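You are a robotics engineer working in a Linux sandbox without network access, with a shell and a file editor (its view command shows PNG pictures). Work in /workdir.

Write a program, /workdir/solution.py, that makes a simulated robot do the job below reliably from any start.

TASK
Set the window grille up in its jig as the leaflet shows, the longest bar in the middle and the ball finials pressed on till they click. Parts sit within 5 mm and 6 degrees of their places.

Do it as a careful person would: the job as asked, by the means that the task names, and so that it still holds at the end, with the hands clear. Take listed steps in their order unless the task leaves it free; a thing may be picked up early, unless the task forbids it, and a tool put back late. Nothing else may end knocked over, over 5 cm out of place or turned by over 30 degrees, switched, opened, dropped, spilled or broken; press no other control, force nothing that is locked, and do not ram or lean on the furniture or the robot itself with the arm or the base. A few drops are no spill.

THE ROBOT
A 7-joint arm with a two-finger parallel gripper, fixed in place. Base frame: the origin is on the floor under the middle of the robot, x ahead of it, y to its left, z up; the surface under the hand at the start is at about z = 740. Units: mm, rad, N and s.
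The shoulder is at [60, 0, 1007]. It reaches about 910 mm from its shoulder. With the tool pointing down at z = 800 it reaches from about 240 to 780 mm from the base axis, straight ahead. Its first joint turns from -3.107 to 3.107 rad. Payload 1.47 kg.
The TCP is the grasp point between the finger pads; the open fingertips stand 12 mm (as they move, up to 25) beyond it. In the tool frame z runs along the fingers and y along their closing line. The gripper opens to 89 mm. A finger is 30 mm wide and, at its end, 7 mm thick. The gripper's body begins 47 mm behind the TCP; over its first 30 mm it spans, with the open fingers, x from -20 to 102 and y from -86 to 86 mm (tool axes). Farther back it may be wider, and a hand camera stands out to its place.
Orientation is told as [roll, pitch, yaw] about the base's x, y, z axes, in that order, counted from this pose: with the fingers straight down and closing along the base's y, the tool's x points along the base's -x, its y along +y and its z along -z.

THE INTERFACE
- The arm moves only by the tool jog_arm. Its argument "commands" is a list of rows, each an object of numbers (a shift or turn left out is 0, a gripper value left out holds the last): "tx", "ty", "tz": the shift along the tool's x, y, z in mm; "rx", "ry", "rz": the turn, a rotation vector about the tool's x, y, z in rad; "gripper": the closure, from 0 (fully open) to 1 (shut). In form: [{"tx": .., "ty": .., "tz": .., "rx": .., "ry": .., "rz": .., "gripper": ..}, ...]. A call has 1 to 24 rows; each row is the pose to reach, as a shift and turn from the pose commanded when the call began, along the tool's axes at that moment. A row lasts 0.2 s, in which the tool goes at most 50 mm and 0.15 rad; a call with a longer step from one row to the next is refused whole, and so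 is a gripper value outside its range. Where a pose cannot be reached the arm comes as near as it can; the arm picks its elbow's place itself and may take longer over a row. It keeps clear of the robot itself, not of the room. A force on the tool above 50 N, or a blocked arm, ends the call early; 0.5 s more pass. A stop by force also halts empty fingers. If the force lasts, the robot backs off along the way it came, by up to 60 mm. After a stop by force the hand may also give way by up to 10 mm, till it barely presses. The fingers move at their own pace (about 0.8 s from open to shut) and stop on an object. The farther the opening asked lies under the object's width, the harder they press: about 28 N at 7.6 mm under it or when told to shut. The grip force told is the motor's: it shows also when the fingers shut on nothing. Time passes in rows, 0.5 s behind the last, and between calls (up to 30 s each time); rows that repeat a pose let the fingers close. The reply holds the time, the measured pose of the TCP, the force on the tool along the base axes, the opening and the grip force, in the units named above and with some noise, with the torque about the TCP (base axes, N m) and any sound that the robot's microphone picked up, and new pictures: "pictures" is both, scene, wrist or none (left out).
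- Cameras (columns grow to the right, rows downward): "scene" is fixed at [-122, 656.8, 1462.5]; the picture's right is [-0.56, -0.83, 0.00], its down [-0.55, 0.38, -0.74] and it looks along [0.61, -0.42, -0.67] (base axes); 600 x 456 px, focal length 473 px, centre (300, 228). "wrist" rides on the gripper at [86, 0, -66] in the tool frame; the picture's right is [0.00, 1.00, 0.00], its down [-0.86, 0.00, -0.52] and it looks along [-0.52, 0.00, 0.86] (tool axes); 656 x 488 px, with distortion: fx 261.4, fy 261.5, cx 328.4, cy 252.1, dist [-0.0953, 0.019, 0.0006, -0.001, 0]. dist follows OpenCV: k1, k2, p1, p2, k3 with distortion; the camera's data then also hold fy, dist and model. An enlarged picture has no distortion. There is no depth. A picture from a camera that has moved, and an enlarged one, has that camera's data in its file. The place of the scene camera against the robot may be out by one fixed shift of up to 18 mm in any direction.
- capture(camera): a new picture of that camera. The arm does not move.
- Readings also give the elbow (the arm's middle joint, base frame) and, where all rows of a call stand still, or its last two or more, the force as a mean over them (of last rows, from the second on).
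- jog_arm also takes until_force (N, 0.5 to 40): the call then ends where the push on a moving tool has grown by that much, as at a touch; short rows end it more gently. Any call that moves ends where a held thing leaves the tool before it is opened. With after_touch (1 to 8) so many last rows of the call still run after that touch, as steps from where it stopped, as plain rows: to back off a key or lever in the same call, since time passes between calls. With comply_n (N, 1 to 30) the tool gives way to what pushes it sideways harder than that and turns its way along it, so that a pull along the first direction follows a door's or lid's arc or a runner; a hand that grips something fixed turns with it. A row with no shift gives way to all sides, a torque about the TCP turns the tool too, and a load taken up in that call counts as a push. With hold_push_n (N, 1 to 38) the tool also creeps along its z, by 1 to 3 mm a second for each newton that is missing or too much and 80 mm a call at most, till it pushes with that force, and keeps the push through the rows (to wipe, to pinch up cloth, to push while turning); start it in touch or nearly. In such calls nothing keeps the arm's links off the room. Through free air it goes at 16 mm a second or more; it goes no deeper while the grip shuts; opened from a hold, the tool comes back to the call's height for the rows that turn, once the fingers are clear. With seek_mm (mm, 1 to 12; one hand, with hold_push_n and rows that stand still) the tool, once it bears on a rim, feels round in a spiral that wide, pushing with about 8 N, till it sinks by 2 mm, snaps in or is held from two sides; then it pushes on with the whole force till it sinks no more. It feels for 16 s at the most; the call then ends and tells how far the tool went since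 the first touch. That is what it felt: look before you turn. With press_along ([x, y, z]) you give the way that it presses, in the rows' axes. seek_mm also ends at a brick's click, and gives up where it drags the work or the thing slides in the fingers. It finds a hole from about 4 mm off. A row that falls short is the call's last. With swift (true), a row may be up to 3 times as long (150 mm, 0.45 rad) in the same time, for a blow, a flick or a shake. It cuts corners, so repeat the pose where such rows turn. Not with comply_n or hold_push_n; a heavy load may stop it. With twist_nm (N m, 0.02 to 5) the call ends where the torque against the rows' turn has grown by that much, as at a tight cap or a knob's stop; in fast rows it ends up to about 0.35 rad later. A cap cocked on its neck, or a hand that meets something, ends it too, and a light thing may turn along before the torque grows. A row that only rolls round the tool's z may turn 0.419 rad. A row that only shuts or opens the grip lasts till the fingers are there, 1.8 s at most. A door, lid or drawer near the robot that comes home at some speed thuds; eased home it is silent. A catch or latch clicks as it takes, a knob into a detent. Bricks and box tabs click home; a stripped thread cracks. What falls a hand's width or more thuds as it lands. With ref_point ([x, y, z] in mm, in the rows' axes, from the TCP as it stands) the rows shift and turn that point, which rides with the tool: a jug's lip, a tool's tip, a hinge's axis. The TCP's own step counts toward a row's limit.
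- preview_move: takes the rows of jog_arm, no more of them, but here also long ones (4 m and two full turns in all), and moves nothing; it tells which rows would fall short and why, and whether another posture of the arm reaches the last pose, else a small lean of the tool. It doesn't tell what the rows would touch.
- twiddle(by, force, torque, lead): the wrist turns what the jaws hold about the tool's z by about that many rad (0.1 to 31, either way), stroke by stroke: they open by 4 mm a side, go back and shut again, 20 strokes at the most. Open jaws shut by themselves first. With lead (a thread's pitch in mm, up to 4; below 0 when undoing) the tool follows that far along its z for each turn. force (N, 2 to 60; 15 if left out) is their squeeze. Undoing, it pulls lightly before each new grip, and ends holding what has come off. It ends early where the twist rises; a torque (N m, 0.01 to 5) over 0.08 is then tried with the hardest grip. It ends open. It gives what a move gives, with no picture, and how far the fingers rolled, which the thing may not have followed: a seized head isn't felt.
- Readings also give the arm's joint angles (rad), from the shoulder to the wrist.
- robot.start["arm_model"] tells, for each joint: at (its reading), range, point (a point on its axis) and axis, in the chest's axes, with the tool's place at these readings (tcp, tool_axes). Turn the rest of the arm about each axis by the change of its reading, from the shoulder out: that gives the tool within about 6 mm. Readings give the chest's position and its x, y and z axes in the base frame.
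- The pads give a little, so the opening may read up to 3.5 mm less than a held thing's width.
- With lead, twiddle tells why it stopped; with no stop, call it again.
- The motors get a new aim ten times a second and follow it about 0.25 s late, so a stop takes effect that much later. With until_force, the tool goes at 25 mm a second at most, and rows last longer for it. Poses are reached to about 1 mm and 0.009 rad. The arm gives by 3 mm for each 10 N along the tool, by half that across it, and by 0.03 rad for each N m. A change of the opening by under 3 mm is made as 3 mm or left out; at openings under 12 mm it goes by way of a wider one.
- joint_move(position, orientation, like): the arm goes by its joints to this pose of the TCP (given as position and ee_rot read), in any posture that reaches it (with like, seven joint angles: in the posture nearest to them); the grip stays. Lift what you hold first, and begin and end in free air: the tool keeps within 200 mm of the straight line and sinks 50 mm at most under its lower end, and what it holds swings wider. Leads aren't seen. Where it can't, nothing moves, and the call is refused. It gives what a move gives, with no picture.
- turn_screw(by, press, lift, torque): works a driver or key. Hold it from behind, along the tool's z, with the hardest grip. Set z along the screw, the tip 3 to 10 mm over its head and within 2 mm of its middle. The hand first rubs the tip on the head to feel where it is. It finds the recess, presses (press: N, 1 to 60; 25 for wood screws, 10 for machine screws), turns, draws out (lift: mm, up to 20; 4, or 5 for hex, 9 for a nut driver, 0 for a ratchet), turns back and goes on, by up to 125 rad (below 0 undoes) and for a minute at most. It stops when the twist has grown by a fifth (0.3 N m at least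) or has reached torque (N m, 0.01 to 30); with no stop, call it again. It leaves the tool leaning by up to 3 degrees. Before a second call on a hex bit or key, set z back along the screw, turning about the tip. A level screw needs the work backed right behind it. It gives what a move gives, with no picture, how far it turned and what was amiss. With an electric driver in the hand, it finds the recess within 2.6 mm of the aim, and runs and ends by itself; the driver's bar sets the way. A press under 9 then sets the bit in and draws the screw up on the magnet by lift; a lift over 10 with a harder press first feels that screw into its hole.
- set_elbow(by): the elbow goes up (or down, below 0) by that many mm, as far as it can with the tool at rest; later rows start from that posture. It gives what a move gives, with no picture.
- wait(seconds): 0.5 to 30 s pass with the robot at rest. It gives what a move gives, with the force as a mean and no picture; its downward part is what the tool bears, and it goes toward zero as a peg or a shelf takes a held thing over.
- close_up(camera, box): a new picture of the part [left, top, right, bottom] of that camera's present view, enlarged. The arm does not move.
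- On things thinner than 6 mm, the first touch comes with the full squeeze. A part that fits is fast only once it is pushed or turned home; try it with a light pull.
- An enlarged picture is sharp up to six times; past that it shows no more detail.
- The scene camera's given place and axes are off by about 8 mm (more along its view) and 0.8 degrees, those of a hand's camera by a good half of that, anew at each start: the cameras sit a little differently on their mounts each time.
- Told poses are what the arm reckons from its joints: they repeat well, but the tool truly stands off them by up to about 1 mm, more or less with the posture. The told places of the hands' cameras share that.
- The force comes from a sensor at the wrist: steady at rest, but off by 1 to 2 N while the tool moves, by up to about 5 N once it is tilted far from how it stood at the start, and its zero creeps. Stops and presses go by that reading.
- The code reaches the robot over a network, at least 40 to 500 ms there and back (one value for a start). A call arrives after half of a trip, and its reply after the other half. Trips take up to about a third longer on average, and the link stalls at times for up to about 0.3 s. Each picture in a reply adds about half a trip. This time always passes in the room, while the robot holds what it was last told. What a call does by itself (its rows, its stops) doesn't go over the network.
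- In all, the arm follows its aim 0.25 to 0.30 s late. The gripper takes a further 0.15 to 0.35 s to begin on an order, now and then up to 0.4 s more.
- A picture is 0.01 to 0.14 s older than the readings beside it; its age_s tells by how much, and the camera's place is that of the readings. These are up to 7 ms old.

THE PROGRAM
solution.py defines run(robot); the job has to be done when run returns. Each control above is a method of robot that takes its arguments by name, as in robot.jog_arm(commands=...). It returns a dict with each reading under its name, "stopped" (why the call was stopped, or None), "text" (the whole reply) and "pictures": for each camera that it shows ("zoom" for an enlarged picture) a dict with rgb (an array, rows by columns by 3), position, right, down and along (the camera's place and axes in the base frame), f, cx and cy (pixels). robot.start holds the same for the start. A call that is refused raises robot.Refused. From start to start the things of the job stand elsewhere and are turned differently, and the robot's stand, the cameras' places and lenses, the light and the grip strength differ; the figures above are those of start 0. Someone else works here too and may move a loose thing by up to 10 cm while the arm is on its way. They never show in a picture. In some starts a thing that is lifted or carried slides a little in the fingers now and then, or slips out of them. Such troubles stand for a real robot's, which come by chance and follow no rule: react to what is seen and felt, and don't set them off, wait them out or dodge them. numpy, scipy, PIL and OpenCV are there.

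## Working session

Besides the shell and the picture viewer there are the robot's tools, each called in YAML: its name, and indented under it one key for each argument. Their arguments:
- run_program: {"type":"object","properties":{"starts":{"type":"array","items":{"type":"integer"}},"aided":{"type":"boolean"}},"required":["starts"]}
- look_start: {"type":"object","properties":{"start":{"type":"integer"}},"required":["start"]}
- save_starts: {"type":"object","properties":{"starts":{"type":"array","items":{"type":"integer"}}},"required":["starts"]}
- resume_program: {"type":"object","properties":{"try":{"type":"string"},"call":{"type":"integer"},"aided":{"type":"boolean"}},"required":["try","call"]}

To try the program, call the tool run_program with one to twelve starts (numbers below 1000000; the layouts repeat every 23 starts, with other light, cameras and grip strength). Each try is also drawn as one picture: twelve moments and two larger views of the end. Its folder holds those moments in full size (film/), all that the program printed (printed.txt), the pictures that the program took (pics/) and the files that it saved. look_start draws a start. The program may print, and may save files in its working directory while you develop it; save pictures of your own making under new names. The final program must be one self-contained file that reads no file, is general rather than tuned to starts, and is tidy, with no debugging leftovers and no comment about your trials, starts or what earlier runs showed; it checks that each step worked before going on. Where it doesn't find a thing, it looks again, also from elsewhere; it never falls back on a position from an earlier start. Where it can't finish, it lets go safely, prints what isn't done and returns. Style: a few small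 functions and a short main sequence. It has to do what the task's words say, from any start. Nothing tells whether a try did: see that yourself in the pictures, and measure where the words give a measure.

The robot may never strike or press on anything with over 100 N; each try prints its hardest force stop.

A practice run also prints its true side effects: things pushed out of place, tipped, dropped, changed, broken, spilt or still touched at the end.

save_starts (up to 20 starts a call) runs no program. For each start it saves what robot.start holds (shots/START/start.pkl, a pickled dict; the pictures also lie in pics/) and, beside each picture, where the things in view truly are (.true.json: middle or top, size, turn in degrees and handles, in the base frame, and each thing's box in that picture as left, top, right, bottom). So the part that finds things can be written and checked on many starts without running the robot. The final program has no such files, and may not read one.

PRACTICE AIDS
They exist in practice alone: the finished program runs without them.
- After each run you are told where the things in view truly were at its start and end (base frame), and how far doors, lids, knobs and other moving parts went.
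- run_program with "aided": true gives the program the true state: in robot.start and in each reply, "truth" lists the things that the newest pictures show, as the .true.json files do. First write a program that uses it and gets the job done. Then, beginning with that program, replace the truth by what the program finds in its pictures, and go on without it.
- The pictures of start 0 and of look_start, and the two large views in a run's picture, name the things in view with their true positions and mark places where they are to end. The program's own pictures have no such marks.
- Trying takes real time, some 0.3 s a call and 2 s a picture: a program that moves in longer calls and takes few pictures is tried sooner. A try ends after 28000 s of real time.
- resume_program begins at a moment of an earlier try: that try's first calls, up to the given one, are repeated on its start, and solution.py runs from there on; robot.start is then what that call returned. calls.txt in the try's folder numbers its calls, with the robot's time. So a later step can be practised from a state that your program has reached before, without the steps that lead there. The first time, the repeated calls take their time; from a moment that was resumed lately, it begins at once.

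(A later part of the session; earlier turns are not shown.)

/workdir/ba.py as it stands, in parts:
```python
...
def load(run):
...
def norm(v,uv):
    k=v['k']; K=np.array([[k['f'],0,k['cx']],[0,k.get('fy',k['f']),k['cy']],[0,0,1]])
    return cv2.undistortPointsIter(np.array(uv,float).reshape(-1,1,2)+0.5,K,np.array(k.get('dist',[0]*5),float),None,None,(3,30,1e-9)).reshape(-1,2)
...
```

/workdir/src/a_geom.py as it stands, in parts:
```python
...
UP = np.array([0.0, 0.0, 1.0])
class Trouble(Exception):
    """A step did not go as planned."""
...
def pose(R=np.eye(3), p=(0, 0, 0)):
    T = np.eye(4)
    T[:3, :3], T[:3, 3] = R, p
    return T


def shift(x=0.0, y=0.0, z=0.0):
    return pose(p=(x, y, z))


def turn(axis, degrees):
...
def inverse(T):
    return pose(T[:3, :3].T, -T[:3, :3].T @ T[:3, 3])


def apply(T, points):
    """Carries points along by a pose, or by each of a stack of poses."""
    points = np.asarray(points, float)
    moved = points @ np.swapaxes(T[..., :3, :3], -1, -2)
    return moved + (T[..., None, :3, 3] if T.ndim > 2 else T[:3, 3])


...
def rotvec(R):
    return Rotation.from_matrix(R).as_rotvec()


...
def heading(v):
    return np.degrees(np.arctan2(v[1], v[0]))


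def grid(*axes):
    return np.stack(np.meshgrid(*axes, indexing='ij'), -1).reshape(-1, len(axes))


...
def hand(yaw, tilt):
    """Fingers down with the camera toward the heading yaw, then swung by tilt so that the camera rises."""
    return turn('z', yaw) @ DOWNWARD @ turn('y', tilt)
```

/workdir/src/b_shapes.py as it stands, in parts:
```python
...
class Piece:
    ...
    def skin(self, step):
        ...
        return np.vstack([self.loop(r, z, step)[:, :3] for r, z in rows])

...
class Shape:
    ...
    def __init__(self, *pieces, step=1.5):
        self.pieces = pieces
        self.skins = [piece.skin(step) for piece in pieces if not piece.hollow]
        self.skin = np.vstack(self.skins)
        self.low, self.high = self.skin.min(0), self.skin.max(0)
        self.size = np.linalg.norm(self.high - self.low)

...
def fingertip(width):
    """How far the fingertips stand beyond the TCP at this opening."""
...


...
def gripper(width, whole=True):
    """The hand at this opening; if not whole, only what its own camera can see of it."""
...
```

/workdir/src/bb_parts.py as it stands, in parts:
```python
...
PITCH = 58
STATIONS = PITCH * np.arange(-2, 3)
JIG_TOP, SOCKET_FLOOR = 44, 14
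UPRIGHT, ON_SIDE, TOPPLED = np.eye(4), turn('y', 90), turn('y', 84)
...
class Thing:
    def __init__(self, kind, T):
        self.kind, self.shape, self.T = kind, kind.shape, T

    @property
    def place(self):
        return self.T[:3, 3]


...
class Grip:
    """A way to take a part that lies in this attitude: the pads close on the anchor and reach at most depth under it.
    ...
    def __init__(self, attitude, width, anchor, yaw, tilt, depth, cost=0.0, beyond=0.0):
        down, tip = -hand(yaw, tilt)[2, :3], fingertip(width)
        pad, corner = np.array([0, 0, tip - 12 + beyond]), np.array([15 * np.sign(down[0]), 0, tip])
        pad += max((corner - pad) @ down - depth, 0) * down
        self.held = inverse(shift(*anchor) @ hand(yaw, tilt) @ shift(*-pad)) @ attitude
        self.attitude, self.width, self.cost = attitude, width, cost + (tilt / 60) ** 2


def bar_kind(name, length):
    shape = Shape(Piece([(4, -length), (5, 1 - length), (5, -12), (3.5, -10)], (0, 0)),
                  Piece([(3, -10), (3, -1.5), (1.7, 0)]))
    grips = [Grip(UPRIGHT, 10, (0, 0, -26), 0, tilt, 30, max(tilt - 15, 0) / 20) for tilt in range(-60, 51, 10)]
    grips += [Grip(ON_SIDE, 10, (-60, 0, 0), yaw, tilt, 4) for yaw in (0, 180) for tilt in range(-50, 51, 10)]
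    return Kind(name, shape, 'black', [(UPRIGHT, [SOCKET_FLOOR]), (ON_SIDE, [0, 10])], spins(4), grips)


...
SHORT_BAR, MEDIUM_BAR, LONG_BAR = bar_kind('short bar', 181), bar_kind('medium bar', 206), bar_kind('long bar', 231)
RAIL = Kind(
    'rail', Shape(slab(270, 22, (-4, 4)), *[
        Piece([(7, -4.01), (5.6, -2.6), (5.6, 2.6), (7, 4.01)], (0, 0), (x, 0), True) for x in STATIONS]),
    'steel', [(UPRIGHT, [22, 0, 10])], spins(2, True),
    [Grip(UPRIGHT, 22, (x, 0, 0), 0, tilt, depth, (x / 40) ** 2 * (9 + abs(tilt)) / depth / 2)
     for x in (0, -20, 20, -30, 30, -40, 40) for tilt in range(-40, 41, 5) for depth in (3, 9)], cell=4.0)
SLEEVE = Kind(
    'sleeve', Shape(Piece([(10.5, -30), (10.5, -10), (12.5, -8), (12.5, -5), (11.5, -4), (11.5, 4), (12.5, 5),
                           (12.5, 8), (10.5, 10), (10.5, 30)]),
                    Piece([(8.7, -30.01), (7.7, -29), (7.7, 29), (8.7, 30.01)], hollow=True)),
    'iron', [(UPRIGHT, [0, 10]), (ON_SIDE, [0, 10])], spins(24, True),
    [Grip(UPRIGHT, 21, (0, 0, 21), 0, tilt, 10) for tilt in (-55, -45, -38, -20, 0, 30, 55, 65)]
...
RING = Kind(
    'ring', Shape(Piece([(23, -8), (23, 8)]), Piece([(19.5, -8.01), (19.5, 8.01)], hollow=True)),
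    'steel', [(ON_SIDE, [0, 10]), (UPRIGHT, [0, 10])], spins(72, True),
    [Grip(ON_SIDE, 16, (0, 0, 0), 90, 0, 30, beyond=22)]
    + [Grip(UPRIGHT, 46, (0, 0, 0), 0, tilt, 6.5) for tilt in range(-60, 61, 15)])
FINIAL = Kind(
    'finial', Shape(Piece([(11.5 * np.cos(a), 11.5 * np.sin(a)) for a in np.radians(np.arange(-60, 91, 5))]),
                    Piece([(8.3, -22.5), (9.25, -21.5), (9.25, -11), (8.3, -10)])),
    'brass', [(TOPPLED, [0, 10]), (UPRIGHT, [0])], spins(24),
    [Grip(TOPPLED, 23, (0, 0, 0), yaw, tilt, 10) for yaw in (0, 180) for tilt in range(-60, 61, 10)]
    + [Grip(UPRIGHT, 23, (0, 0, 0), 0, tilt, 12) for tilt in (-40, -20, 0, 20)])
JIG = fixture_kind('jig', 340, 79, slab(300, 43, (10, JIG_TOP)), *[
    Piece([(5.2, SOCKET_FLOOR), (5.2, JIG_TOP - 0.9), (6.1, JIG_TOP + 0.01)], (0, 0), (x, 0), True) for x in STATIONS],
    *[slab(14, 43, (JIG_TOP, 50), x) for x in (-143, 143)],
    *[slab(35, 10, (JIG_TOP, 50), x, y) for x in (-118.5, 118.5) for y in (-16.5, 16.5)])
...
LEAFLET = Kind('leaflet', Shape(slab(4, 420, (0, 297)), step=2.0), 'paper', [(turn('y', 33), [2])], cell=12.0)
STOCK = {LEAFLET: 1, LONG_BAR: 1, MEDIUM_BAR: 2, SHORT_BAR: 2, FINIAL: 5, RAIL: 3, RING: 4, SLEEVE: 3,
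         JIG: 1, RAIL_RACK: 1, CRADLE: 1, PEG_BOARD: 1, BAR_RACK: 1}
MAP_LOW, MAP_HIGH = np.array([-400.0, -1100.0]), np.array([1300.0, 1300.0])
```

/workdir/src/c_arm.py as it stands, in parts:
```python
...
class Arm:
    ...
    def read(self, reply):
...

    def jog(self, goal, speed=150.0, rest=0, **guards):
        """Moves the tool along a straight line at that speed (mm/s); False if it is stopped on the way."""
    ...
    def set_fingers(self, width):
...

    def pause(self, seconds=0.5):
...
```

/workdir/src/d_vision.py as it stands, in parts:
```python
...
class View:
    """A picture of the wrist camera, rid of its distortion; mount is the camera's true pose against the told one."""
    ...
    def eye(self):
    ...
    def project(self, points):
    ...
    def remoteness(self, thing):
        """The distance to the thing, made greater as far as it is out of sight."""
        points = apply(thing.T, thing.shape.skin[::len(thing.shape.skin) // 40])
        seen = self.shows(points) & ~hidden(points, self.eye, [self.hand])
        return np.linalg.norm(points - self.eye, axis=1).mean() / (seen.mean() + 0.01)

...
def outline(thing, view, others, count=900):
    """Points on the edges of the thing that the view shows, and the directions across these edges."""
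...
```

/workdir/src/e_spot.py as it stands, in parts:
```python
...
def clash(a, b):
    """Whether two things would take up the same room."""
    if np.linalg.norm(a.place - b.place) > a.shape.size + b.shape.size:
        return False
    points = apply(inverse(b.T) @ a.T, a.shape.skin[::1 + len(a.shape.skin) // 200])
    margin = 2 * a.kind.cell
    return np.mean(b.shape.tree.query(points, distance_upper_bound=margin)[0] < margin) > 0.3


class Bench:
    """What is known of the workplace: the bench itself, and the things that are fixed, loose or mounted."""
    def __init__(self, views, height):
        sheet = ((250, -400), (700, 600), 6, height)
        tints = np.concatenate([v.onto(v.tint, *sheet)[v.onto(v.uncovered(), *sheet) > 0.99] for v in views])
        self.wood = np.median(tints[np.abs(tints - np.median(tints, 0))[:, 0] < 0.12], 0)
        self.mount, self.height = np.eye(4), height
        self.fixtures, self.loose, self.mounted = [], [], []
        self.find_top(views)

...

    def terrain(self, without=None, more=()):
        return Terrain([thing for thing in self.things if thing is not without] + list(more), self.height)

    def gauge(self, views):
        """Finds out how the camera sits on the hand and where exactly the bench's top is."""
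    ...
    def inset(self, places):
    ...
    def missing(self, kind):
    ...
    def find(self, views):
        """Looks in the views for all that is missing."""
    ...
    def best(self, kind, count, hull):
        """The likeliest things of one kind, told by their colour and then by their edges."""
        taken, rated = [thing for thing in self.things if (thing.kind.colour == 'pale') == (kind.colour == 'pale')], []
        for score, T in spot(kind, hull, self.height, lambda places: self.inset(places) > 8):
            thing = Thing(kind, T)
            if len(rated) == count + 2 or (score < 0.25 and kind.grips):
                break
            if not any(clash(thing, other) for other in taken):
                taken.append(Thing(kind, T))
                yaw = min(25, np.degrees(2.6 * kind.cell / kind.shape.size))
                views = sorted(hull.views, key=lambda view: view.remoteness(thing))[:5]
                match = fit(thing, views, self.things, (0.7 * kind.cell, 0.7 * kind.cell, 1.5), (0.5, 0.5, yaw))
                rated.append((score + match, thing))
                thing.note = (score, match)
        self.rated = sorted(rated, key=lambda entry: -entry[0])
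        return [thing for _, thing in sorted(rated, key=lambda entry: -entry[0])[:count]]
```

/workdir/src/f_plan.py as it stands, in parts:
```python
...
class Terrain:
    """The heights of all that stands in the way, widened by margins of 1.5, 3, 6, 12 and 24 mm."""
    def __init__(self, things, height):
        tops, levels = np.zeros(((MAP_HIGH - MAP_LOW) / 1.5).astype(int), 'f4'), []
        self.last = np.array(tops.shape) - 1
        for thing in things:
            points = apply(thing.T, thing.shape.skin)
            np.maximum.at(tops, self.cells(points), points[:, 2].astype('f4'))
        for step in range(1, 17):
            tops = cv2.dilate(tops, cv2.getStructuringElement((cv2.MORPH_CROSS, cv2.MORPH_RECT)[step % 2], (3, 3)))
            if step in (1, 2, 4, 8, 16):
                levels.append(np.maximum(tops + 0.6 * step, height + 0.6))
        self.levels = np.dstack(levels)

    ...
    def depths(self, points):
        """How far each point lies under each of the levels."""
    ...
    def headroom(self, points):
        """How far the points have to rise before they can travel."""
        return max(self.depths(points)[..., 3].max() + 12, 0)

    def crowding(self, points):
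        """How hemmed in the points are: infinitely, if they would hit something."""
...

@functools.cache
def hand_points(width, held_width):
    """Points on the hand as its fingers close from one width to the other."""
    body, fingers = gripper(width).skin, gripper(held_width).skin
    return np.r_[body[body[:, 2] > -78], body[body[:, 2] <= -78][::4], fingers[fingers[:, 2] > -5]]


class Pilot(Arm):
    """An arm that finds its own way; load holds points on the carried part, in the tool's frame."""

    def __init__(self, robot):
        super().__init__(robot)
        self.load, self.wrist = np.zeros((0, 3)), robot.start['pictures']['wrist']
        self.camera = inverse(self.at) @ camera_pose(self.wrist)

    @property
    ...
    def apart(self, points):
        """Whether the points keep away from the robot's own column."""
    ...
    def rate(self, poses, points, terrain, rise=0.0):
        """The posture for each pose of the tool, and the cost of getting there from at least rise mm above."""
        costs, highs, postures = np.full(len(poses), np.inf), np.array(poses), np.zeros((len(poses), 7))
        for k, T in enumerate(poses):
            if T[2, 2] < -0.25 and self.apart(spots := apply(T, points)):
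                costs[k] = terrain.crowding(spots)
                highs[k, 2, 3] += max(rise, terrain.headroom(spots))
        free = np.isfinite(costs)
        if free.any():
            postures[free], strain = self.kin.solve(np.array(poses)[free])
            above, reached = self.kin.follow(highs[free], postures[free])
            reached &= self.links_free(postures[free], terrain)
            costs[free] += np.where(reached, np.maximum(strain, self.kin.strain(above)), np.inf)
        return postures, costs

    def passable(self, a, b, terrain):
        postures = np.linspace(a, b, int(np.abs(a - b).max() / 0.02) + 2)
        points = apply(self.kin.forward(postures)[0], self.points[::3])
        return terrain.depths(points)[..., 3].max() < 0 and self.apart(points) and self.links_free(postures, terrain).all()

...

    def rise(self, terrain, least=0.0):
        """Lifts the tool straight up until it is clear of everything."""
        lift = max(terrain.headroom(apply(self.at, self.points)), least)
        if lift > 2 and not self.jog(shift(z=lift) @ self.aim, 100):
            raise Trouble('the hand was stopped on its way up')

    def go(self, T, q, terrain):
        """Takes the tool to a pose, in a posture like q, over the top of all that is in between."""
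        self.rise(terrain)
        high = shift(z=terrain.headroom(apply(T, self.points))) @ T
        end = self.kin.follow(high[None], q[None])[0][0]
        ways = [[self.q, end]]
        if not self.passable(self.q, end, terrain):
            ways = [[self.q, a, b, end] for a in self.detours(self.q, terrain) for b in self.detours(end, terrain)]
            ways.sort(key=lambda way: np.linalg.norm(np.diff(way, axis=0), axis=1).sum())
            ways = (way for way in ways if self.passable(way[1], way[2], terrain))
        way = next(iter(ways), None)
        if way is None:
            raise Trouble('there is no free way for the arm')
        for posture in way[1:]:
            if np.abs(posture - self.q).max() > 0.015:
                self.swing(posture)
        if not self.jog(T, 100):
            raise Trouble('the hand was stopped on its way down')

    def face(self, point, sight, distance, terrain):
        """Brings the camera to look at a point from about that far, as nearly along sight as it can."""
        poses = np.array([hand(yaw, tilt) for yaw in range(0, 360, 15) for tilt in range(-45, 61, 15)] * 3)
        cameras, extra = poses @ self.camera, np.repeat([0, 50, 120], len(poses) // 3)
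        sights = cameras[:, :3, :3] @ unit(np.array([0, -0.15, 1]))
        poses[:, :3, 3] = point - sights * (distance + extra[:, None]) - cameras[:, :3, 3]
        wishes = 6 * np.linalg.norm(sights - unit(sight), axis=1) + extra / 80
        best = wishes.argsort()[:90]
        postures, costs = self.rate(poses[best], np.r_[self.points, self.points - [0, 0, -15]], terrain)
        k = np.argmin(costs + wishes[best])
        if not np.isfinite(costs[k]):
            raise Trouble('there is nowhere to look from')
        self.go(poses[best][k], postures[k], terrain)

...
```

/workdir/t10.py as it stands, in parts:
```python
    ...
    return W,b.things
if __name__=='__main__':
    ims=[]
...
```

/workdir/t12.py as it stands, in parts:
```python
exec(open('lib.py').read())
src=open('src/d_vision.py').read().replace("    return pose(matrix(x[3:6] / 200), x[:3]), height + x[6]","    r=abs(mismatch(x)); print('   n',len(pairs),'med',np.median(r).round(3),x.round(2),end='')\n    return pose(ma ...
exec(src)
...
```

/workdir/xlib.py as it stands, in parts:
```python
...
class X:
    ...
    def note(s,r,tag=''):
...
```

View /workdir/v/a.png

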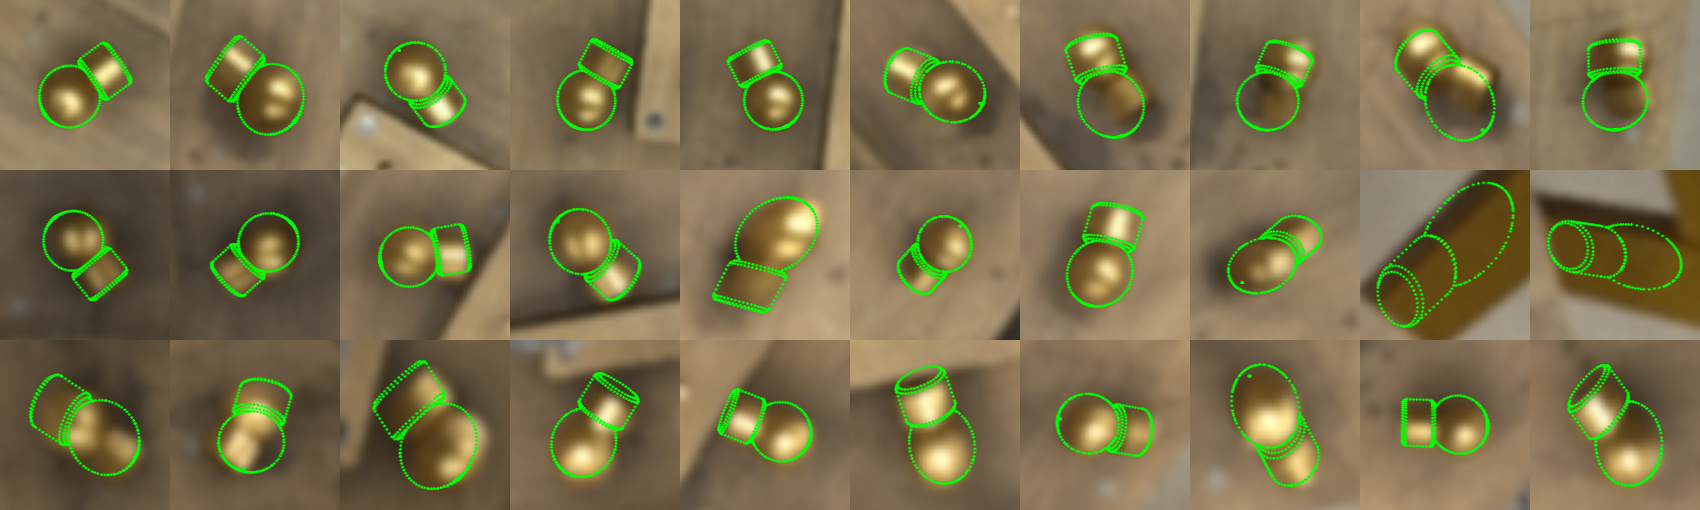

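```bash
cd /workdir && export OMP_NUM_THREADS=1 && python - <<'E'
p='src/bb_parts.py'; s=open(p).read()
s=s.replace("attitude, width, cost + (tilt / 60) ** 2","attitude, width, cost")
s=s.replace("Grip(UPRIGHT, 10, (0, 0, -26), 0, tilt, 30, max(tilt - 15, 0) / 20)","Grip(UPRIGHT, 10, (0, 0, -26), 0, tilt, 30)")
s=s.replace('''        self.kind, self.shape, self.T = kind, kind.shape, T

    @property
    def place(self):
        return self.T[:3, 3]
''','''        self.kind, self.shape, self.T, self.examined = kind, kind.shape, T, False

    @property
    def place(self):
        return self.T[:3, 3]

    @property
    def middle(self):
        return apply(self.T, (self.shape.low + self.shape.high) / 2)

    @property
    def points(self):
        return apply(self.T, self.shape.sample)
''')
open(p,'w').write(s)
p='src/b_shapes.py'; s=open(p).read()
s=s.replace("        self.low, self.high = self.skin.min(0)","        self.sample = np.random.default_rng(0).permutation(self.skin)[:600]\n        self.low, self.high = self.skin.min(0)")
open(p,'w').write(s)
p='src/d_vision.py'; s=open(p).read()
s=s.replace("points = apply(thing.T, thing.shape.skin[::len(thing.shape.skin) // 40])","points = thing.points[:40]")
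open(p,'w').write(s)
p='src/e_spot.py'; s=open(p).read()
s=s.replace("points = apply(inverse(b.T) @ a.T, a.shape.skin[::1 + len(a.shape.skin) // 200])","points = apply(inverse(b.T), a.points[:200])")
s=s.replace("self.fixtures, self.loose, self.mounted = [], [], []","self.fixtures, self.loose, self.mounted, self.mistakes = [], [], [], []")
s=s.replace('''        taken, rated = [thing for thing in self.things if (thing.kind.colour == 'pale') == (kind.colour == 'pale')], []
        for score, T in spot(kind, hull, self.height, lambda places: self.inset(places) > 8):''','''        taken = [thing for thing in self.things if (thing.kind.colour == 'pale') == (kind.colour == 'pale')]
        taken, rated = taken + [thing for thing in self.mistakes if thing.kind is kind], []
        for score, T in spot(kind, hull, self.height, lambda at: (self.inset(at) > 8) & (np.hypot(*at.T) < 1000)):''')
s=s.replace('''    def terrain(self, without=None, more=()):
        return Terrain([thing for thing in self.things if thing is not without] + list(more), self.height)
''','''    def terrain(self, *more):
        return Terrain(self.things + list(more), self.height)

    def around(self, thing):
        return [other for other in self.things if other is not thing]
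''')
open(p,'w').write(s)

p='src/f_plan.py'; s=open(p).read()
s=s.replace("self.last = np.array(tops.shape) - 1","self.height, self.last = height, np.array(tops.shape) - 1")
s=s.replace('''        """How far the points have to rise before they can travel."""
        return max(self.depths(points)[..., 3].max() + 12, 0)
''','''        """How far the points have to rise before they can travel, also over small parts that have strayed."""
        return max(self.depths(points)[..., 3].max(), self.height + 55 - points[..., 2].min())
''')
s=s.replace("the cost of getting there from at least rise mm above","the cost of getting there from rise mm above")
s=s.replace('''        for k, T in enumerate(poses):
            if T[2, 2] < -0.25 and self.apart(spots := apply(T, points)):
                costs[k] = terrain.crowding(spots)
                highs[k, 2, 3] += max(rise, terrain.headroom(spots))
''','''        for k, (T, spots) in enumerate(zip(poses, itertools.cycle(points))):
            if T[2, 2] < -0.25 and self.apart(spots := apply(T, spots)):
                costs[k] = terrain.crowding(spots) + 0.5 * np.arccos(max(T[2, 2], -1) * -1) ** 2
                highs[k, 2, 3] += max(rise, terrain.headroom(spots[::3]) + 12)
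''').replace("np.arccos(max(T[2, 2], -1) * -1) ** 2","(1 + T[2, 2]) * 2").replace("0.5 * (1 + T[2, 2]) * 2","1 + T[2, 2]")
s=s.replace("return terrain.depths(points)[..., 3].max() < 0 and","return terrain.headroom(points) < 0 and")
s=s.replace('''    def rise(self, terrain, least=0.0):
        """Lifts the tool straight up until it is clear of everything."""
        lift = max(terrain.headroom(apply(self.at, self.points)), least)
        if lift > 2 and''','''    def rise(self, terrain):
        """Lifts the tool straight up until it is clear of everything."""
        lift = terrain.headroom(apply(self.at, self.points)) + 12
        if lift > 5 and''')
s=s.replace("high = shift(z=terrain.headroom(apply(T, self.points))) @ T","high = shift(z=max(terrain.headroom(apply(T, self.points)) + 12, 0)) @ T")
s=s.replace('''        if not self.jog(T, 100):
            raise Trouble('the hand was stopped on its way down')
''','''        if np.abs(self.aim - T).max() > 0.01 and not self.jog(T, 80):
            raise Trouble('the hand was stopped on its way down')

    def settle(self, T):
        """Nudges the tool until it is measured at this pose."""
        for _ in range(2):
            if not self.jog(T @ inverse(self.at) @ self.aim, 40, rest=1):
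                raise Trouble('the hand was stopped on its way down')
''')
s=s.replace("self.rate(poses[best], np.r_[self.points, self.points - [0, 0, -15]], terrain)","self.rate(poses[best], [np.r_[self.points[::2], self.points[::6] + [0, 0, 20]]], terrain)")
s=s.replace("best = wishes.argsort()[:90]","best = wishes.argsort()[:120]")
open(p,'w').write(s)
E
cat > src/g_work.py <<'E'


# ---------------------------------------------------------------- handling the parts

SLACK = 10
SURE_MATCH = 0.25


class Seat:
    """Where a part is to go: its pose against a guide, if there is one, and how far above that it may be let go."""

    def __init__(self, kind, T, guide=None, drop=4.0):
        self.kind, self.offset, self.guide, self.drop = kind, T, guide, drop

    @property
    def T(self):
        return self.guide.T @ self.offset if self.guide else self.offset

    def raised(self, height):
        return shift(*height * (self.guide.T[:3, 2] if self.guide else UP)) @ self.T

    def entry(self, terrain):
        """How far above its seat the part hangs free."""
        return terrain.depths(apply(self.T, self.kind.shape.skin))[:, 0].max() + 4


class Hold:
    """A part's pose in the hand, and the width that the fingers have on it."""

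    def __init__(self, kind, held, width):
        self.kind, self.held, self.width = kind, held, width
        self.points = hand_points(width + SLACK, width)


class Fitter:
    """Finds the parts, takes them and sets them in their seats; part is the one in the hand."""

    def __init__(self, robot):
        self.arm, self.bench, self.part = Pilot(robot), None, None
        self.luck = np.random.default_rng(0)

    # Looking

    def tour(self, stops, terrain, mount):
        """Pictures from stops given as (bearing, distance, height, yaw, tilt) round the shoulder."""
        views = []
        for bearing, distance, height, yaw, tilt in stops:
            T = shift(*self.arm.kin.shoulder[:2]) @ turn('z', bearing) @ shift(distance, 0, height) @ hand(yaw, tilt)
            postures, costs = self.arm.rate([T], [self.arm.points], terrain)
            if np.isfinite(costs[0]):
                self.arm.go(T, postures[0], terrain)
                views.append(self.arm.view(mount))
        return views

    def survey(self):
        """Looks the whole bench over for all that is missing, from other places each time."""
        known = self.bench is not None
        terrain = self.bench.terrain() if known and not self.bench.missing(LEAFLET) else Terrain([], 950)
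        mount, offset = (self.bench.mount, self.luck.uniform(-12, 12)) if known else (np.eye(4), 0)
        self.arm.rise(terrain)
        self.arm.set_fingers(89)
        views = self.tour([(a + offset, 420, 1220, 0, 30) for a in (-40, 0, 40, 80)], terrain, mount)
        bench = self.bench or Bench(views, 740.0)
        bearings = [a + offset for a in range(132, -133, -12)
                    if bench.inset(apply(turn('z', a + offset), [520, 0, 0]) + self.arm.kin.shoulder) > 50]
        looks = itertools.cycle([(540, 1060, 35, 30), (370, 1060, 65, 15), (540, 1060, -35, 30), (370, 1060, -65, 15)])
        views += self.tour([(a, *look) for a, look in zip(bearings, looks)], terrain, mount)
        if not known:
            bench.gauge(views)
        bench.find(views)
        self.bench = bench

    def look(self, thing, bearing, slant):
        """A close picture of the thing, seen toward that bearing and so many degrees off the vertical."""
        sight = apply(turn('z', bearing) @ turn('y', -slant), -UP)
        self.arm.face(thing.middle, sight, 170 + 0.4 * thing.shape.size, self.bench.terrain(thing))
        return self.arm.view(self.bench.mount, np.r_[thing.points + 10, thing.points - 10])

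    def examine(self, thing):
        """Takes the thing's exact pose from two close pictures; False if it is not there."""
        others, outward = self.bench.around(thing), heading(thing.place - self.arm.kin.shoulder)
        self.arm.rise(self.bench.terrain())
        self.arm.set_fingers(89)
        views = [self.look(thing, outward + side, 30) for side in (-55, 55)]
        about = shift(*thing.middle)
        guesses = [Thing(thing.kind, about @ turn('z', yaw) @ inverse(about) @ thing.T)
                   for yaw in (range(0, 360, 30) if thing.kind is FINIAL else [0])]
        yaw = min(12, 500 / thing.shape.size)
        matches = [fit(guess, views, others, (3, 3, 3), (yaw / 4, yaw / 4, yaw)) for guess in guesses]
        thing.T = guesses[np.argmax(matches)].T
        thing.examined = fit(thing, views, others, (1, 1, 1), (yaw / 4, yaw / 4, yaw / 2)) > SURE_MATCH
        return thing.examined

    def stock(self, kind):
        """The loose things of a kind, each seen from close by; looks round again while there are none."""
        bench = self.bench
        for _ in range(4):
            for thing in [thing for thing in bench.loose if thing.kind is kind and not thing.examined]:
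                if not self.examine(thing):
                    bench.loose.remove(thing)
                    bench.mistakes.append(thing)
            things = [thing for thing in bench.loose if thing.kind is kind]
            if things and not bench.missing(kind):
                return things
            self.survey()
            if bench.missing(kind):
                bench.mistakes.clear()
        things = [thing for thing in bench.loose if thing.kind is kind]
        if not things:
            raise Trouble(f'no {kind.name} is to be found')
        return things

    # Planning

    def placings(self, seat, holds):
        """For each hold the cost, the part's spin, the drop and the posture of the best way into the seat."""
        terrain, ways = self.bench.terrain(Thing(seat.kind, seat.T)), []
        for k, hold in enumerate(holds):
            for spin in seat.kind.spins:
                T = seat.T @ spin @ inverse(hold.held)
                if T[2, 2] < -0.25 and (drop := self.drop(T, hold, terrain)) <= seat.drop:
                    ways.append((k, spin, drop, shift(z=drop) @ T))
        postures, costs = self.arm.rate([way[3] for way in ways], [holds[way[0]].points for way in ways], terrain,
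                                        seat.entry(self.bench.terrain()) + 25)
        best = [(np.inf, None, None, None)] * len(holds)
        for (k, spin, drop, T), q, cost in zip(ways, postures, costs):
            cost += 2 * np.sqrt(drop) + 3 * max(T[2, 0] - 0.3, 0)
            best[k] = min(best[k], (cost, spin, drop, q), key=lambda way: way[0])
        return best

    def drop(self, T, hold, terrain):
        """How far short of this pose the hand has to stop."""
        depth = terrain.depths(apply(T, hold.points))[:, 0].max()
        return depth + 1 if depth > 0 else 0.0

    def plans(self, things, seat):
        """Ways to take one of the things so that it goes into the seat, best first, as (cost, thing, hold, pose, posture)."""
        ways = []
        for thing, grip in itertools.product(things, seat.kind.grips):
            parts = thing.T @ seat.kind.spins
            tools = parts @ inverse(grip.held)
            level = np.abs(tools[:, 2, 1]) < np.abs(tools[:, 2, 1]).min() + 0.12
            ways += [(thing, grip, T) for T in tools[level & (np.abs(parts[:, 2, 2] - grip.attitude[2, 2]) < 0.55)]]
        holds = {grip: Hold(seat.kind, grip.held, grip.width) for _, grip, _ in ways}
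        postures, costs = self.arm.rate([way[2] for way in ways], [holds[way[1]].points for way in ways],
                                        self.bench.terrain(), 60)
        grips = list(dict.fromkeys(way[1] for way, cost in zip(ways, costs) if np.isfinite(cost)))
        onward = {grip: way[0] for grip, way in zip(grips, self.placings(seat, [holds[grip] for grip in grips]))}
        plans = [(cost + grip.cost + onward[grip], thing, holds[grip], T, q)
                 for (thing, grip, T), q, cost in zip(ways, postures, costs) if np.isfinite(cost)]
        return sorted((plan for plan in plans if np.isfinite(plan[0])), key=lambda plan: plan[0])

    def free_rests(self, kind):
        """Ways for a part to lie on the clearest patch of the bench."""
        places = grid(*(np.arange(low, high, 20) for low, high in zip(MAP_LOW, MAP_HIGH)))
        reach = np.linalg.norm(places - self.arm.kin.shoulder[:2], axis=1)
        room = cKDTree(np.vstack([thing.points[:, :2] for thing in self.bench.things])).query(places)[0]
        room = np.minimum(room, self.bench.inset(places)).clip(0, kind.shape.size / 2 + 70) - np.abs(reach - 480) / 8
        spot = shift(*places[room.argmax()], self.bench.height)
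        rests = [T for T in kind.rests if apply(T, kind.shape.skin)[:, 2].min() < 1]
        return [Thing(kind, spot @ turn('z', yaw) @ shift(*-Thing(kind, T).middle[:2]) @ T)
                for T in rests for yaw in range(0, 360, 30)]

    def detour(self, things, seat):
        """A plan and a seat on the bench for laying one of the things down anew, so that it can be taken better."""
        for rest in list(dict.fromkeys(plan[1] for plan in self.plans(self.free_rests(seat.kind), seat)))[:12]:
            stopover = Seat(seat.kind, rest.T)
            if plans := self.plans(things, stopover):
                return plans[0], stopover
        raise Trouble(f'no {seat.kind.name} can be taken hold of')

    # Handling

    def take(self, thing, hold, T, q):
        """Takes hold of the thing with the tool at T and lifts it clear."""
        arm, bench, terrain = self.arm, self.bench, self.bench.terrain()
        arm.rise(terrain)
        arm.set_fingers(hold.width + SLACK)
        arm.go(shift(z=55) @ T, q, terrain)
        before, thing.examined = thing.T, False
        view = arm.view(bench.mount, thing.points)
        yaw = min(3, 200 / thing.shape.size)
        if fit(thing, [view], bench.around(thing), (1.5, 1.5, 0.4), (0.5, 0.5, yaw)) < SURE_MATCH:
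            thing.T = before
            raise Trouble(f'the {thing.kind.name} is not where it was')
        T = thing.T @ inverse(before) @ T
        arm.settle(shift(z=arm.at[2, 3] - T[2, 3]) @ T)
        arm.jog(shift(z=T[2, 3] - arm.at[2, 3]) @ arm.aim, 20, until_force=6)
        if arm.at[2, 3] > T[2, 3] + 2:
            raise Trouble(f'the fingers do not get round the {thing.kind.name}')
        arm.set_fingers(0)
        if not self.grips(hold.width):
            arm.set_fingers(hold.width + SLACK)
            raise Trouble(f'the fingers missed the {thing.kind.name}')
        bench.loose.remove(thing)
        self.part, self.origin = thing, Seat(thing.kind, thing.T)
        self.hold = Hold(thing.kind, hold.held, hold.width)
        self.carry(inverse(arm.at) @ thing.T)
        arm.jog(shift(z=10) @ arm.aim, 25)
        arm.rise(bench.terrain())
        self.check_hold(arm.view(bench.mount, apply(arm.at, arm.load)))

    def grips(self, width):
        return width - 4.5 < self.arm.opening < width + 6

    def carry(self, held):
        self.hold.held, self.arm.load = held, apply(held, self.part.shape.sample)

    def check_hold(self, view):
        """Makes sure that the part is still in the fingers, and takes its pose there from the view."""
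        part, at = self.part, self.arm.at
        for spread in (1, 3.5):
            part.T = at @ self.hold.held
            if self.grips(self.hold.width) and fit(part, [view], self.bench.things, (2 * spread, 0.6, 2 * spread),
                                                   (1.5, 4 * spread, 1.5), at[:3, :3]) > SURE_MATCH:
                return self.carry(inverse(at) @ part.T)
        raise Trouble(f'the {part.kind.name} has slipped')

    def line_up(self, seat, spin, height):
        """Steers the part, by what the camera sees of it and of the guide, to hang that high over its seat."""
        arm, bench = self.arm, self.bench
        for _ in range(4):
            target = seat.raised(height - 25)[:3, 3]
            view = arm.view(bench.mount, np.r_[apply(arm.at, arm.load), [target - 15, target + 15]])
            self.check_hold(view)
            if seat.guide:
                lean = 0.7 if seat.guide.kind.colour == 'black' else 0.1
                fit(seat.guide, [view], bench.around(seat.guide) + [self.part], (1, 1, 0.4), (lean, lean, 0.3))
            correction = seat.raised(height) @ spin @ inverse(self.part.T)
            arm.settle(correction @ arm.at)
            if np.linalg.norm(apply(correction, self.part.points) - self.part.points, axis=1).max() < 2.5:
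                return

    def lower(self, T):
        """Lowers the tool to T, feeling round for the way in where the part catches; False if it does not get there."""
        arm = self.arm
        bias, lowest, pecks = inverse(arm.at) @ arm.aim, np.inf, 0
        while pecks < 12:
            aside = shift(*apply(turn('z', 137.5 * pecks), [0.8 * np.sqrt(pecks), 0, 0]))
            if pecks:
                arm.jog(shift(z=2) @ arm.aim, 20)
                arm.jog(aside @ shift(z=arm.at[2, 3] - T[2, 3]) @ T @ bias, 20)
            arm.jog(aside @ shift(z=-1.5) @ T @ bias, 12, until_force=8)
            if not self.grips(self.hold.width):
                return False
            if arm.at[2, 3] < T[2, 3] + 3:
                return True
            pecks, lowest = 1 if arm.at[2, 3] < lowest - 5 else pecks + 1, min(lowest, arm.at[2, 3])
        return False

    def snap(self):
        """Presses the held part on until it clicks."""
        arm, start, calm = self.arm, self.arm.aim, self.arm.force[2]
        while 'snap' not in arm.text and arm.force[2] - calm < 38 and start[2, 3] - arm.aim[2, 3] < 26:
            arm.jog(shift(z=-2.5) @ arm.aim, 10)
        snapped = 'snap' in arm.text
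        arm.jog(start, 20)
        return snapped

    def put(self, seat):
        """Sets the held part in the seat and takes the hand away; False if a click that was due was not heard."""
        arm, terrain = self.arm, self.bench.terrain()
        cost, spin, drop, q = self.placings(seat, [self.hold])[0]
        if not np.isfinite(cost):
            raise Trouble(f'the {seat.kind.name} does not go in as it is held')
        entry, clicks = seat.entry(terrain), seat.kind is FINIAL and seat.guide
        arm.go(seat.raised(entry + 15) @ spin @ inverse(self.hold.held), q, terrain)
        self.line_up(seat, spin, entry)
        T = seat.T @ spin @ inverse(self.hold.held)
        drop = self.drop(T, self.hold, self.bench.terrain(Thing(seat.kind, seat.T)))
        if drop > seat.drop + 3:
            raise Trouble(f'the {seat.kind.name} does not go in as it is held')
        if not self.lower(shift(z=max(drop, 2.0 if clicks else 0)) @ T):
            raise Trouble(f'the {seat.kind.name} does not go in')
        done = self.snap() if clicks else True
        self.let_go(seat.T)
        return done

    def let_go(self, T):
        """Opens the fingers, leaving the part at about this pose."""
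        self.arm.jog(shift(z=max(self.arm.at[2, 3] - self.arm.aim[2, 3], 0)) @ self.arm.aim, 20)
        self.arm.set_fingers(self.hold.width + SLACK)
        self.part.T, self.part.examined = T, False
        self.bench.loose.append(self.part)
        self.part, self.arm.load = None, np.zeros((0, 3))
        self.arm.rise(self.bench.terrain())

    def recover(self):
        """Frees the hand after trouble: a part that is still held goes back where it came from."""
        self.arm.pause()
        if self.part and self.grips(self.hold.width):
            self.arm.rise(self.bench.terrain())
            self.put(self.origin)
        self.part, self.arm.load = None, np.zeros((0, 3))

    def sits(self, thing, seat):
        """Whether the thing is seen to sit in its seat."""
        jig = next(thing for thing in self.bench.fixtures if thing.kind is JIG)
        outward = heading(jig.T[:3, 1] * np.sign(jig.T[:3, 1] @ (jig.place - self.arm.kin.shoulder)))
        self.arm.set_fingers(89)
        views, lean = [], min(5, 400 / thing.shape.size)
        for side in (20, -25):
            views.append(self.look(Thing(seat.kind, seat.T), outward + side, 50))
            thing.T = seat.T
            match = fit(thing, views, self.bench.around(thing), (1, 1, 3), (lean / 2, lean / 2, lean / 2))
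            off = thing.points - apply(seat.T, thing.shape.sample)
            if match > SURE_MATCH and np.abs(off[:, 2]).max() < 3 and np.abs(off[:, :2]).max() < 5:
                return True
        return False

    def install(self, seat):
        """Brings a part of the right kind into the seat, trying again after any trouble; returns the part."""
        for _ in range(8):
            try:
                things = self.stock(seat.kind)
                plans = self.plans(things, seat)
                plan, goal = (plans[0], seat) if plans else self.detour(things, seat)
                thing = plan[1]
                self.take(*plan[1:])
                if self.put(goal) and goal is seat and self.sits(thing, seat):
                    self.bench.loose.remove(thing)
                    self.bench.mounted.append(thing)
                    return thing
            except Trouble as trouble:
                print(f'Trying again: {trouble}.')
                self.recover()
        raise Trouble(f'a {seat.kind.name} could not be set in its place')
E
cat > src/h_main.py <<'E'


# ---------------------------------------------------------------- the job

def build(fitter):
    """The leaflet's steps, in their order."""
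    fitter.survey()
    jig = next(thing for thing in fitter.bench.fixtures if thing.kind is JIG)
    if not fitter.examine(jig):
        raise Trouble('the jig is not to be found')
    base = fitter.install(Seat(RAIL, shift(z=JIG_TOP + 4), jig))
    bars = {}
    for k, kind in ((0, SHORT_BAR), (4, SHORT_BAR), (1, MEDIUM_BAR), (3, MEDIUM_BAR), (2, LONG_BAR)):
        top = SOCKET_FLOOR - kind.shape.low[2]
        bars[k] = fitter.install(Seat(kind, shift(STATIONS[k], 0, top - JIG_TOP - 4), base))
    for k in (0, 2, 4):
        fitter.install(Seat(SLEEVE, shift(z=bars[k].shape.low[2] - SOCKET_FLOOR + JIG_TOP + 38), bars[k]))
    middle = fitter.install(Seat(RAIL, shift(z=JIG_TOP + 72), jig, drop=55))
    for x in STATIONS[:4] + PITCH / 2:
        fitter.install(Seat(RING, shift(x, 0, 27) @ turn('x', 90), middle))
    fitter.install(Seat(RAIL, shift(z=JIG_TOP + 126), jig, drop=15))
    for k in (0, 4, 1, 3, 2):
        fitter.install(Seat(FINIAL, shift(z=12), bars[k]))


def run(robot):
    fitter = Fitter(robot)
    try:
        build(fitter)
    except Trouble as trouble:
        print(f'Not finished: {trouble}.')
E
cat > hooks.py <<'E'


# ---- development hooks (not part of the final program)
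import os, pickle, time, traceback
os.makedirs('dev', exist_ok=True)
_log = open('dev/log.txt', 'w', buffering=1); _S = dict(t=0, n=0, pic=0, truth=None, depth=0, calls=0, fitter=None, quiet=0)
np.set_printoptions(suppress=True, precision=1, linewidth=200)
def L(*a): print(f"{_S['calls']:4d} {_S['t']:6.0f} {time.process_time():4.0f}", ' ' * _S['depth'], *a, file=_log)
def _rel(T):
    f = _S['fitter']; j = [t for t in f.bench.fixtures if t.kind is JIG] if f and f.bench else []
    return inverse(j[0].T) @ T if j else T
def _p(T): return str(_rel(T)[:3, 3])
def _draw(view, things, others):
    im = np.clip(view.rgb, 0, 255).astype('u1')
    for t in things:
        P, _ = outline(t, view, [o for o in others if o is not t], 500)
        for p in (view.project(P) if len(P) else []): cv2.circle(im, (int(round(p[0] * 16)), int(round(p[1] * 16))), 8, (0, 255, 0), -1, cv2.LINE_AA, 4)
    return im
class _Spy:
    def __init__(s, robot): s.r = robot; s.start = robot.start; s.Refused = robot.Refused
    def __getattr__(s, name):
        def call(**k):
            try: r = getattr(s.r, name)(**k)
            except s.Refused as e: L('REFUSED', name, e); raise
            _S['calls'] += 1; _S['t'] = r.get('t', _S['t'])
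            if r.get('truth'): _S['truth'] = r['truth']
            if r.get('stopped') or 'heard' in r['text'] or 'out of reach' in r['text']:
                L('  ~', name, str(r.get('stopped'))[:60], [x for x in r['text'].split('\n') if 'heard' in x or 'reach' in x], 'z', r['position'][2], 'F', r['force'], 'op', r['opening'])
            return r
        return call
_fit = fit
def fit(thing, views, others, shifts, turns, axes=np.eye(3)):
    T0 = thing.T; m = _fit(thing, views, others, shifts, turns, axes)
    if _S['quiet']: return m
    _S['n'] += 1; d = axes.T @ (thing.place - T0[:3, 3]); r = np.degrees(axes.T @ rotvec(thing.T[:3, :3] @ T0[:3, :3].T))
    tr = [np.subtract(thing.middle, u['centre']) for u in _S['truth'] or [] if thing.kind.name.replace(' bar', '') in u['name']]
    tr = min(tr, key=np.linalg.norm) if tr else None
    if not (thing.kind is FINIAL and len(views) == 2 and shifts[0] == 3):
        L(f"fit#{_S['n']} {thing.kind.name} m={m:.2f} d={d} r={r}", f'err={tr}' if tr is not None and np.linalg.norm(tr) < 15 else '')
        cv2.imwrite(f"dev/f{_S['n']:04d}.jpg", np.hstack([_draw(v, [thing], others) for v in views[-2:]])[..., ::-1])
    pickle.dump(dict(kind=thing.kind.name, T0=T0, T=thing.T, views=[v.id for v in views], others=[(o.kind.name, o.T) for o in others], shifts=shifts, turns=turns, axes=axes, m=m, truth=_S['truth']), open(f"dev/f{_S['n']:04d}.pkl", 'wb'))
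    return m
_vi = View.__init__
def _view(self, picture, tool, opening, mount=np.eye(4)):
    _vi(self, picture, tool, opening, mount); _S['pic'] += 1; self.id = _S['pic']
    pickle.dump((dict(picture, rgb=cv2.imencode('.jpg', picture['rgb'], [1, 97])[1]), tool, opening, mount), open(f'dev/v{self.id:04d}.pkl', 'wb'))
View.__init__ = _view
def _wrap(cls, name, before=None, after=None, quiet=0):
    old = getattr(cls, name)
    def new(self, *a, **k):
        if before: L(name, before(self, *a, **k))
        _S['depth'] += 1; _S['quiet'] += quiet
        try: r = old(self, *a, **k)
        except Trouble as e: L('TROUBLE in', name, e); raise
        finally: _S['depth'] -= 1; _S['quiet'] -= quiet
        if after: L(name, '->', after(self, r))
        return r
    setattr(cls, name, new)
def _hand(T): T = _rel(T); return f'{T[:3,3]} yaw {heading(np.cross(UP, T[:3,1])):.0f} tilt {np.degrees(np.arcsin(T[2,0])):.0f}'
def _state(f): 
    b = f.bench; return dict(wood=b.wood, mount=b.mount, height=b.height, top=b.top.astype('f2'), q=f.arm.q, **{n: [(t.kind.name, t.T, t.examined) for t in getattr(b, n)] for n in ('fixtures', 'loose', 'mounted')})
def _save(f, seat):
    pickle.dump(_state(f), open(f"dev/s{_S['calls']:04d}.pkl", 'wb')); return f'==== {seat.kind.name} {_p(seat.T)}'
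_wrap(Bench, 'best', None, lambda b, r: ' '.join(f'{t.kind.name} {t.note[0]:.2f}/{t.note[1]:.2f} {t.middle.round()}' for _, t in b.rated[:len(r) + 1]), 1)
_wrap(Fitter, 'survey', lambda f: '')
_wrap(Fitter, 'install', _save)
_wrap(Fitter, 'examine', lambda f, t: f'{t.kind.name} {_p(t.T)}')
_wrap(Fitter, 'plans', None, lambda f, r: f'{len(r)} best {r[0][0]:.1f} held {r[0][2].held[:3,3]}' if r else 'none')
_wrap(Fitter, 'take', lambda f, t, h, T, q: f'{t.kind.name} {_hand(T)}', lambda f, r: f'op {f.arm.opening} held {f.hold.held[:3,3]}')
_wrap(Fitter, 'put', lambda f, s: '')
_wrap(Fitter, 'lower', lambda f, T: _hand(T), lambda f, r: f'{r} {_p(f.arm.at)} F {f.arm.force}')
_wrap(Fitter, 'snap', None, lambda f, r: r)
_wrap(Fitter, 'sits', lambda f, t, s: '', lambda f, r: r)
_wrap(Fitter, 'recover', lambda f: '')
_wrap(Fitter, 'detour', lambda f, t, s: '')
_fi = Fitter.__init__
def _init(self, robot): _fi(self, robot); _S['fitter'] = self
Fitter.__init__ = _init
_run = run
def run(robot):
    cv2.setNumThreads(1); pickle.dump({k: v for k, v in robot.start.items()}, open('dev/start.pkl', 'wb'))
    try: _run(_Spy(robot))
    except Exception: L(traceback.format_exc()); print('CRASH', traceback.format_exc()[-300:])
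    import resource; L('end', resource.getrusage(0).ru_maxrss // 1000, 'MB')
E
cat > t17.py <<'E'
exec(open('lib.py').read())
class R: pass
def prep(run):
    try: st,b=pickle.load(open(f'v/{run}.pkl','rb'))
    except FileNotFoundError:
        D=pickle.load(open(f'runs/{run}/survey.pkl','rb')); W=[View(v['pic'],v['at'],89) for v in D['views']]; B=Bench(W[:4],740); B.gauge(W); B.find(W)
        st=D['start']; b=dict(wood=B.wood,mount=B.mount,height=B.height,top=B.top,**{n:[(t.kind.name,t.T,True) for t in getattr(B,n)] for n in ('fixtures','loose','mounted')}); pickle.dump((st,b),open(f'v/{run}.pkl','wb'))
    return restore(st,b)
def dry(f):
    def install(seat):
        t0=time.time(); things=[t for t in f.bench.loose if t.kind is seat.kind]; P=f.plans(things,seat); tag=''
        if not P:
            try: p,stop=f.detour(things,seat); p[1].T=stop.T; tag=f'DETOUR {p[0]:.1f} '; P=f.plans([p[1]],seat)
            except Trouble as e: print('FAIL',e); t=things[0]; t.T=seat.T; f.bench.loose.remove(t); f.bench.mounted.append(t); return t
        c,t,h,T,q=P[0]; c2,spin,drop,q2=f.placings(seat,[h])[0]; T2=seat.T@spin@inverse(h.held)
        tl=lambda T:round(np.degrees(np.arcsin(T[2,0])))
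        print(f'{tag}{seat.kind.name[:6]} {c:.1f}/{c2:.1f} t{tl(T)}>{tl(T2)}'+(f' x{inverse(h.held)[0,3]:.0f} drop{drop:.0f}' if seat.kind is RAIL else '')+f' {time.time()-t0:.0f}s',end=' | ',flush=True)
        t.T=seat.T; f.bench.loose.remove(t); f.bench.mounted.append(t); return t
    f.install=install; f.survey=lambda:None; f.examine=lambda t:True; build(f); print()
if __name__=='__main__':
    for run in sys.argv[1:]: print(run); dry(prep(run))
E
cat >> lib.py <<'E'
KINDS={k.name:k for k in STOCK}
def restore(st,b):
    class R: pass
    r=R(); r.start=st; f=Fitter(r); B=f.bench=Bench.__new__(Bench); B.mistakes=[]
    B.wood,B.mount,B.height,B.top=b['wood'],b['mount'],b['height'],b['top'].astype('f4')
    for n in ('fixtures','loose','mounted'):
        setattr(B,n,[Thing(KINDS[k],T) for k,T,_ in b[n]])
    return f
def loadview(run,i):
    p,tool,op,mount=pickle.load(open(f'runs/{run}/dev/v{i:04d}.pkl','rb')); return View(dict(p,rgb=cv2.imdecode(p['rgb'],1)),tool,op,mount)
E
python t17.py 014_start0 > v/o1.txt 2>&1 & python t17.py 014_start6; wait; cat v/o1.txt
```

```text
014_start6
FAIL no rail can be taken hold of
FAIL no short bar can be taken hold of
FAIL no short bar can be taken hold of
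FAIL no medium bar can be taken hold of
FAIL no medium bar can be taken hold of
FAIL no long bar can be taken hold of
FAIL no sleeve can be taken hold of
FAIL no sleeve can be taken hold of
FAIL no sleeve can be taken hold of
FAIL no rail can be taken hold of
FAIL no ring can be taken hold of
FAIL no ring can be taken hold of
FAIL no ring can be taken hold of
FAIL no ring can be taken hold of
FAIL no rail can be taken hold of
FAIL no finial can be taken hold of
FAIL no finial can be taken hold of
FAIL no finial can be taken hold of
FAIL no finial can be taken hold of
FAIL no finial can be taken hold of

014_start0
FAIL no rail can be taken hold of
FAIL no short bar can be taken hold of
FAIL no short bar can be taken hold of
FAIL no medium bar can be taken hold of
FAIL no medium bar can be taken hold of
FAIL no long bar can be taken hold of
FAIL no sleeve can be taken hold of
FAIL no sleeve can be taken hold of
FAIL no sleeve can be taken hold of
FAIL no rail can be taken hold of
FAIL no ring can be taken hold of
FAIL no ring can be taken hold of
FAIL no ring can be taken hold of
FAIL no ring can be taken hold of
FAIL no rail can be taken hold of
FAIL no finial can be taken hold of
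FAIL no finial can be taken hold of
FAIL no finial can be taken hold of
FAIL no finial can be taken hold of
FAIL no finial can be taken hold of
```

```bash
cd /workdir && export OMP_NUM_THREADS=1 && python - <<'E'
p='src/f_plan.py'; s=open(p).read()
a=s.index('@functools.cache\ndef hand_points'); b=s.index('class Pilot')
s=s[:a]+'''@functools.cache
def hand_points(width, held_width):
    """Points on the hand at this opening, with the fingers as long as they get when they close to the other width."""
    body = gripper(width).skin
    body = body + np.outer(body[:, 2] > -5, [0, 0, max(fingertip(held_width) - fingertip(width), 0)])
    return np.r_[body[body[:, 2] > -78], body[body[:, 2] <= -78][::4]]


'''+s[b:]
open(p,'w').write(s)
E
python t17.py 014_start0 > v/o1.txt 2>&1 & python t17.py 014_start6; wait; cat v/o1.txt
```

```text
014_start6
rail 4.1/2.5 t-30>-30 x6 drop0 3s | short  4.6/2.3 t10>10 1s | short  4.4/2.1 t10>10 1s | medium 4.4/2.1 t-10>-10 1s | medium 4.7/2.4 t10>10 1s | long b 4.6/2.4 t0>0 1s | sleeve 3.9/2.1 t-38>-38 2s | sleeve 4.3/2.5 t-38>-38 1s | sleeve 3.9/2.0 t-38>-38 1s | rail 16.3/13.7 t0>0 x30 drop37 2s | ring 4.0/2.1 t-5>-5 2s | ring 4.6/2.4 t-25>-5 1s | ring 5.2/2.5 t-25>-5 1s | DETOUR 6.8 ring 4.8/2.3 t-10>-5 13s | rail 3.6/2.0 t-25>-25 x5 drop0 2s | finial 3.7/1.8 t50>-34 1s | finial 7.2/4.4 t-20>64 1s | FAIL no finial can be taken hold of
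FAIL no finial can be taken hold of
FAIL no finial can be taken hold of

014_start0
rail 4.1/2.5 t-30>-30 x6 drop0 3s | short  4.6/2.3 t-10>-10 1s | short  4.4/2.1 t1>0 1s | medium 4.5/2.2 t10>10 1s | medium 4.7/2.3 t10>10 1s | long b 4.5/2.2 t10>10 1s | sleeve 4.0/2.1 t-38>-38 2s | sleeve 4.3/2.4 t-38>-38 1s | sleeve 4.1/2.1 t-38>-38 1s | rail 17.1/14.3 t-15>-15 x23 drop43 3s | ring 4.2/2.2 t-10>-5 1s | ring 4.5/2.5 t0>-5 1s | ring 4.6/2.5 t0>-5 1s | ring 4.3/2.2 t15>-5 1s | rail 5.2/1.7 t-30>-30 x26 drop0 1s | finial 5.0/2.4 t20>-64 1s | FAIL no finial can be taken hold of
FAIL no finial can be taken hold of
FAIL no finial can be taken hold of
FAIL no finial can be taken hold of
```

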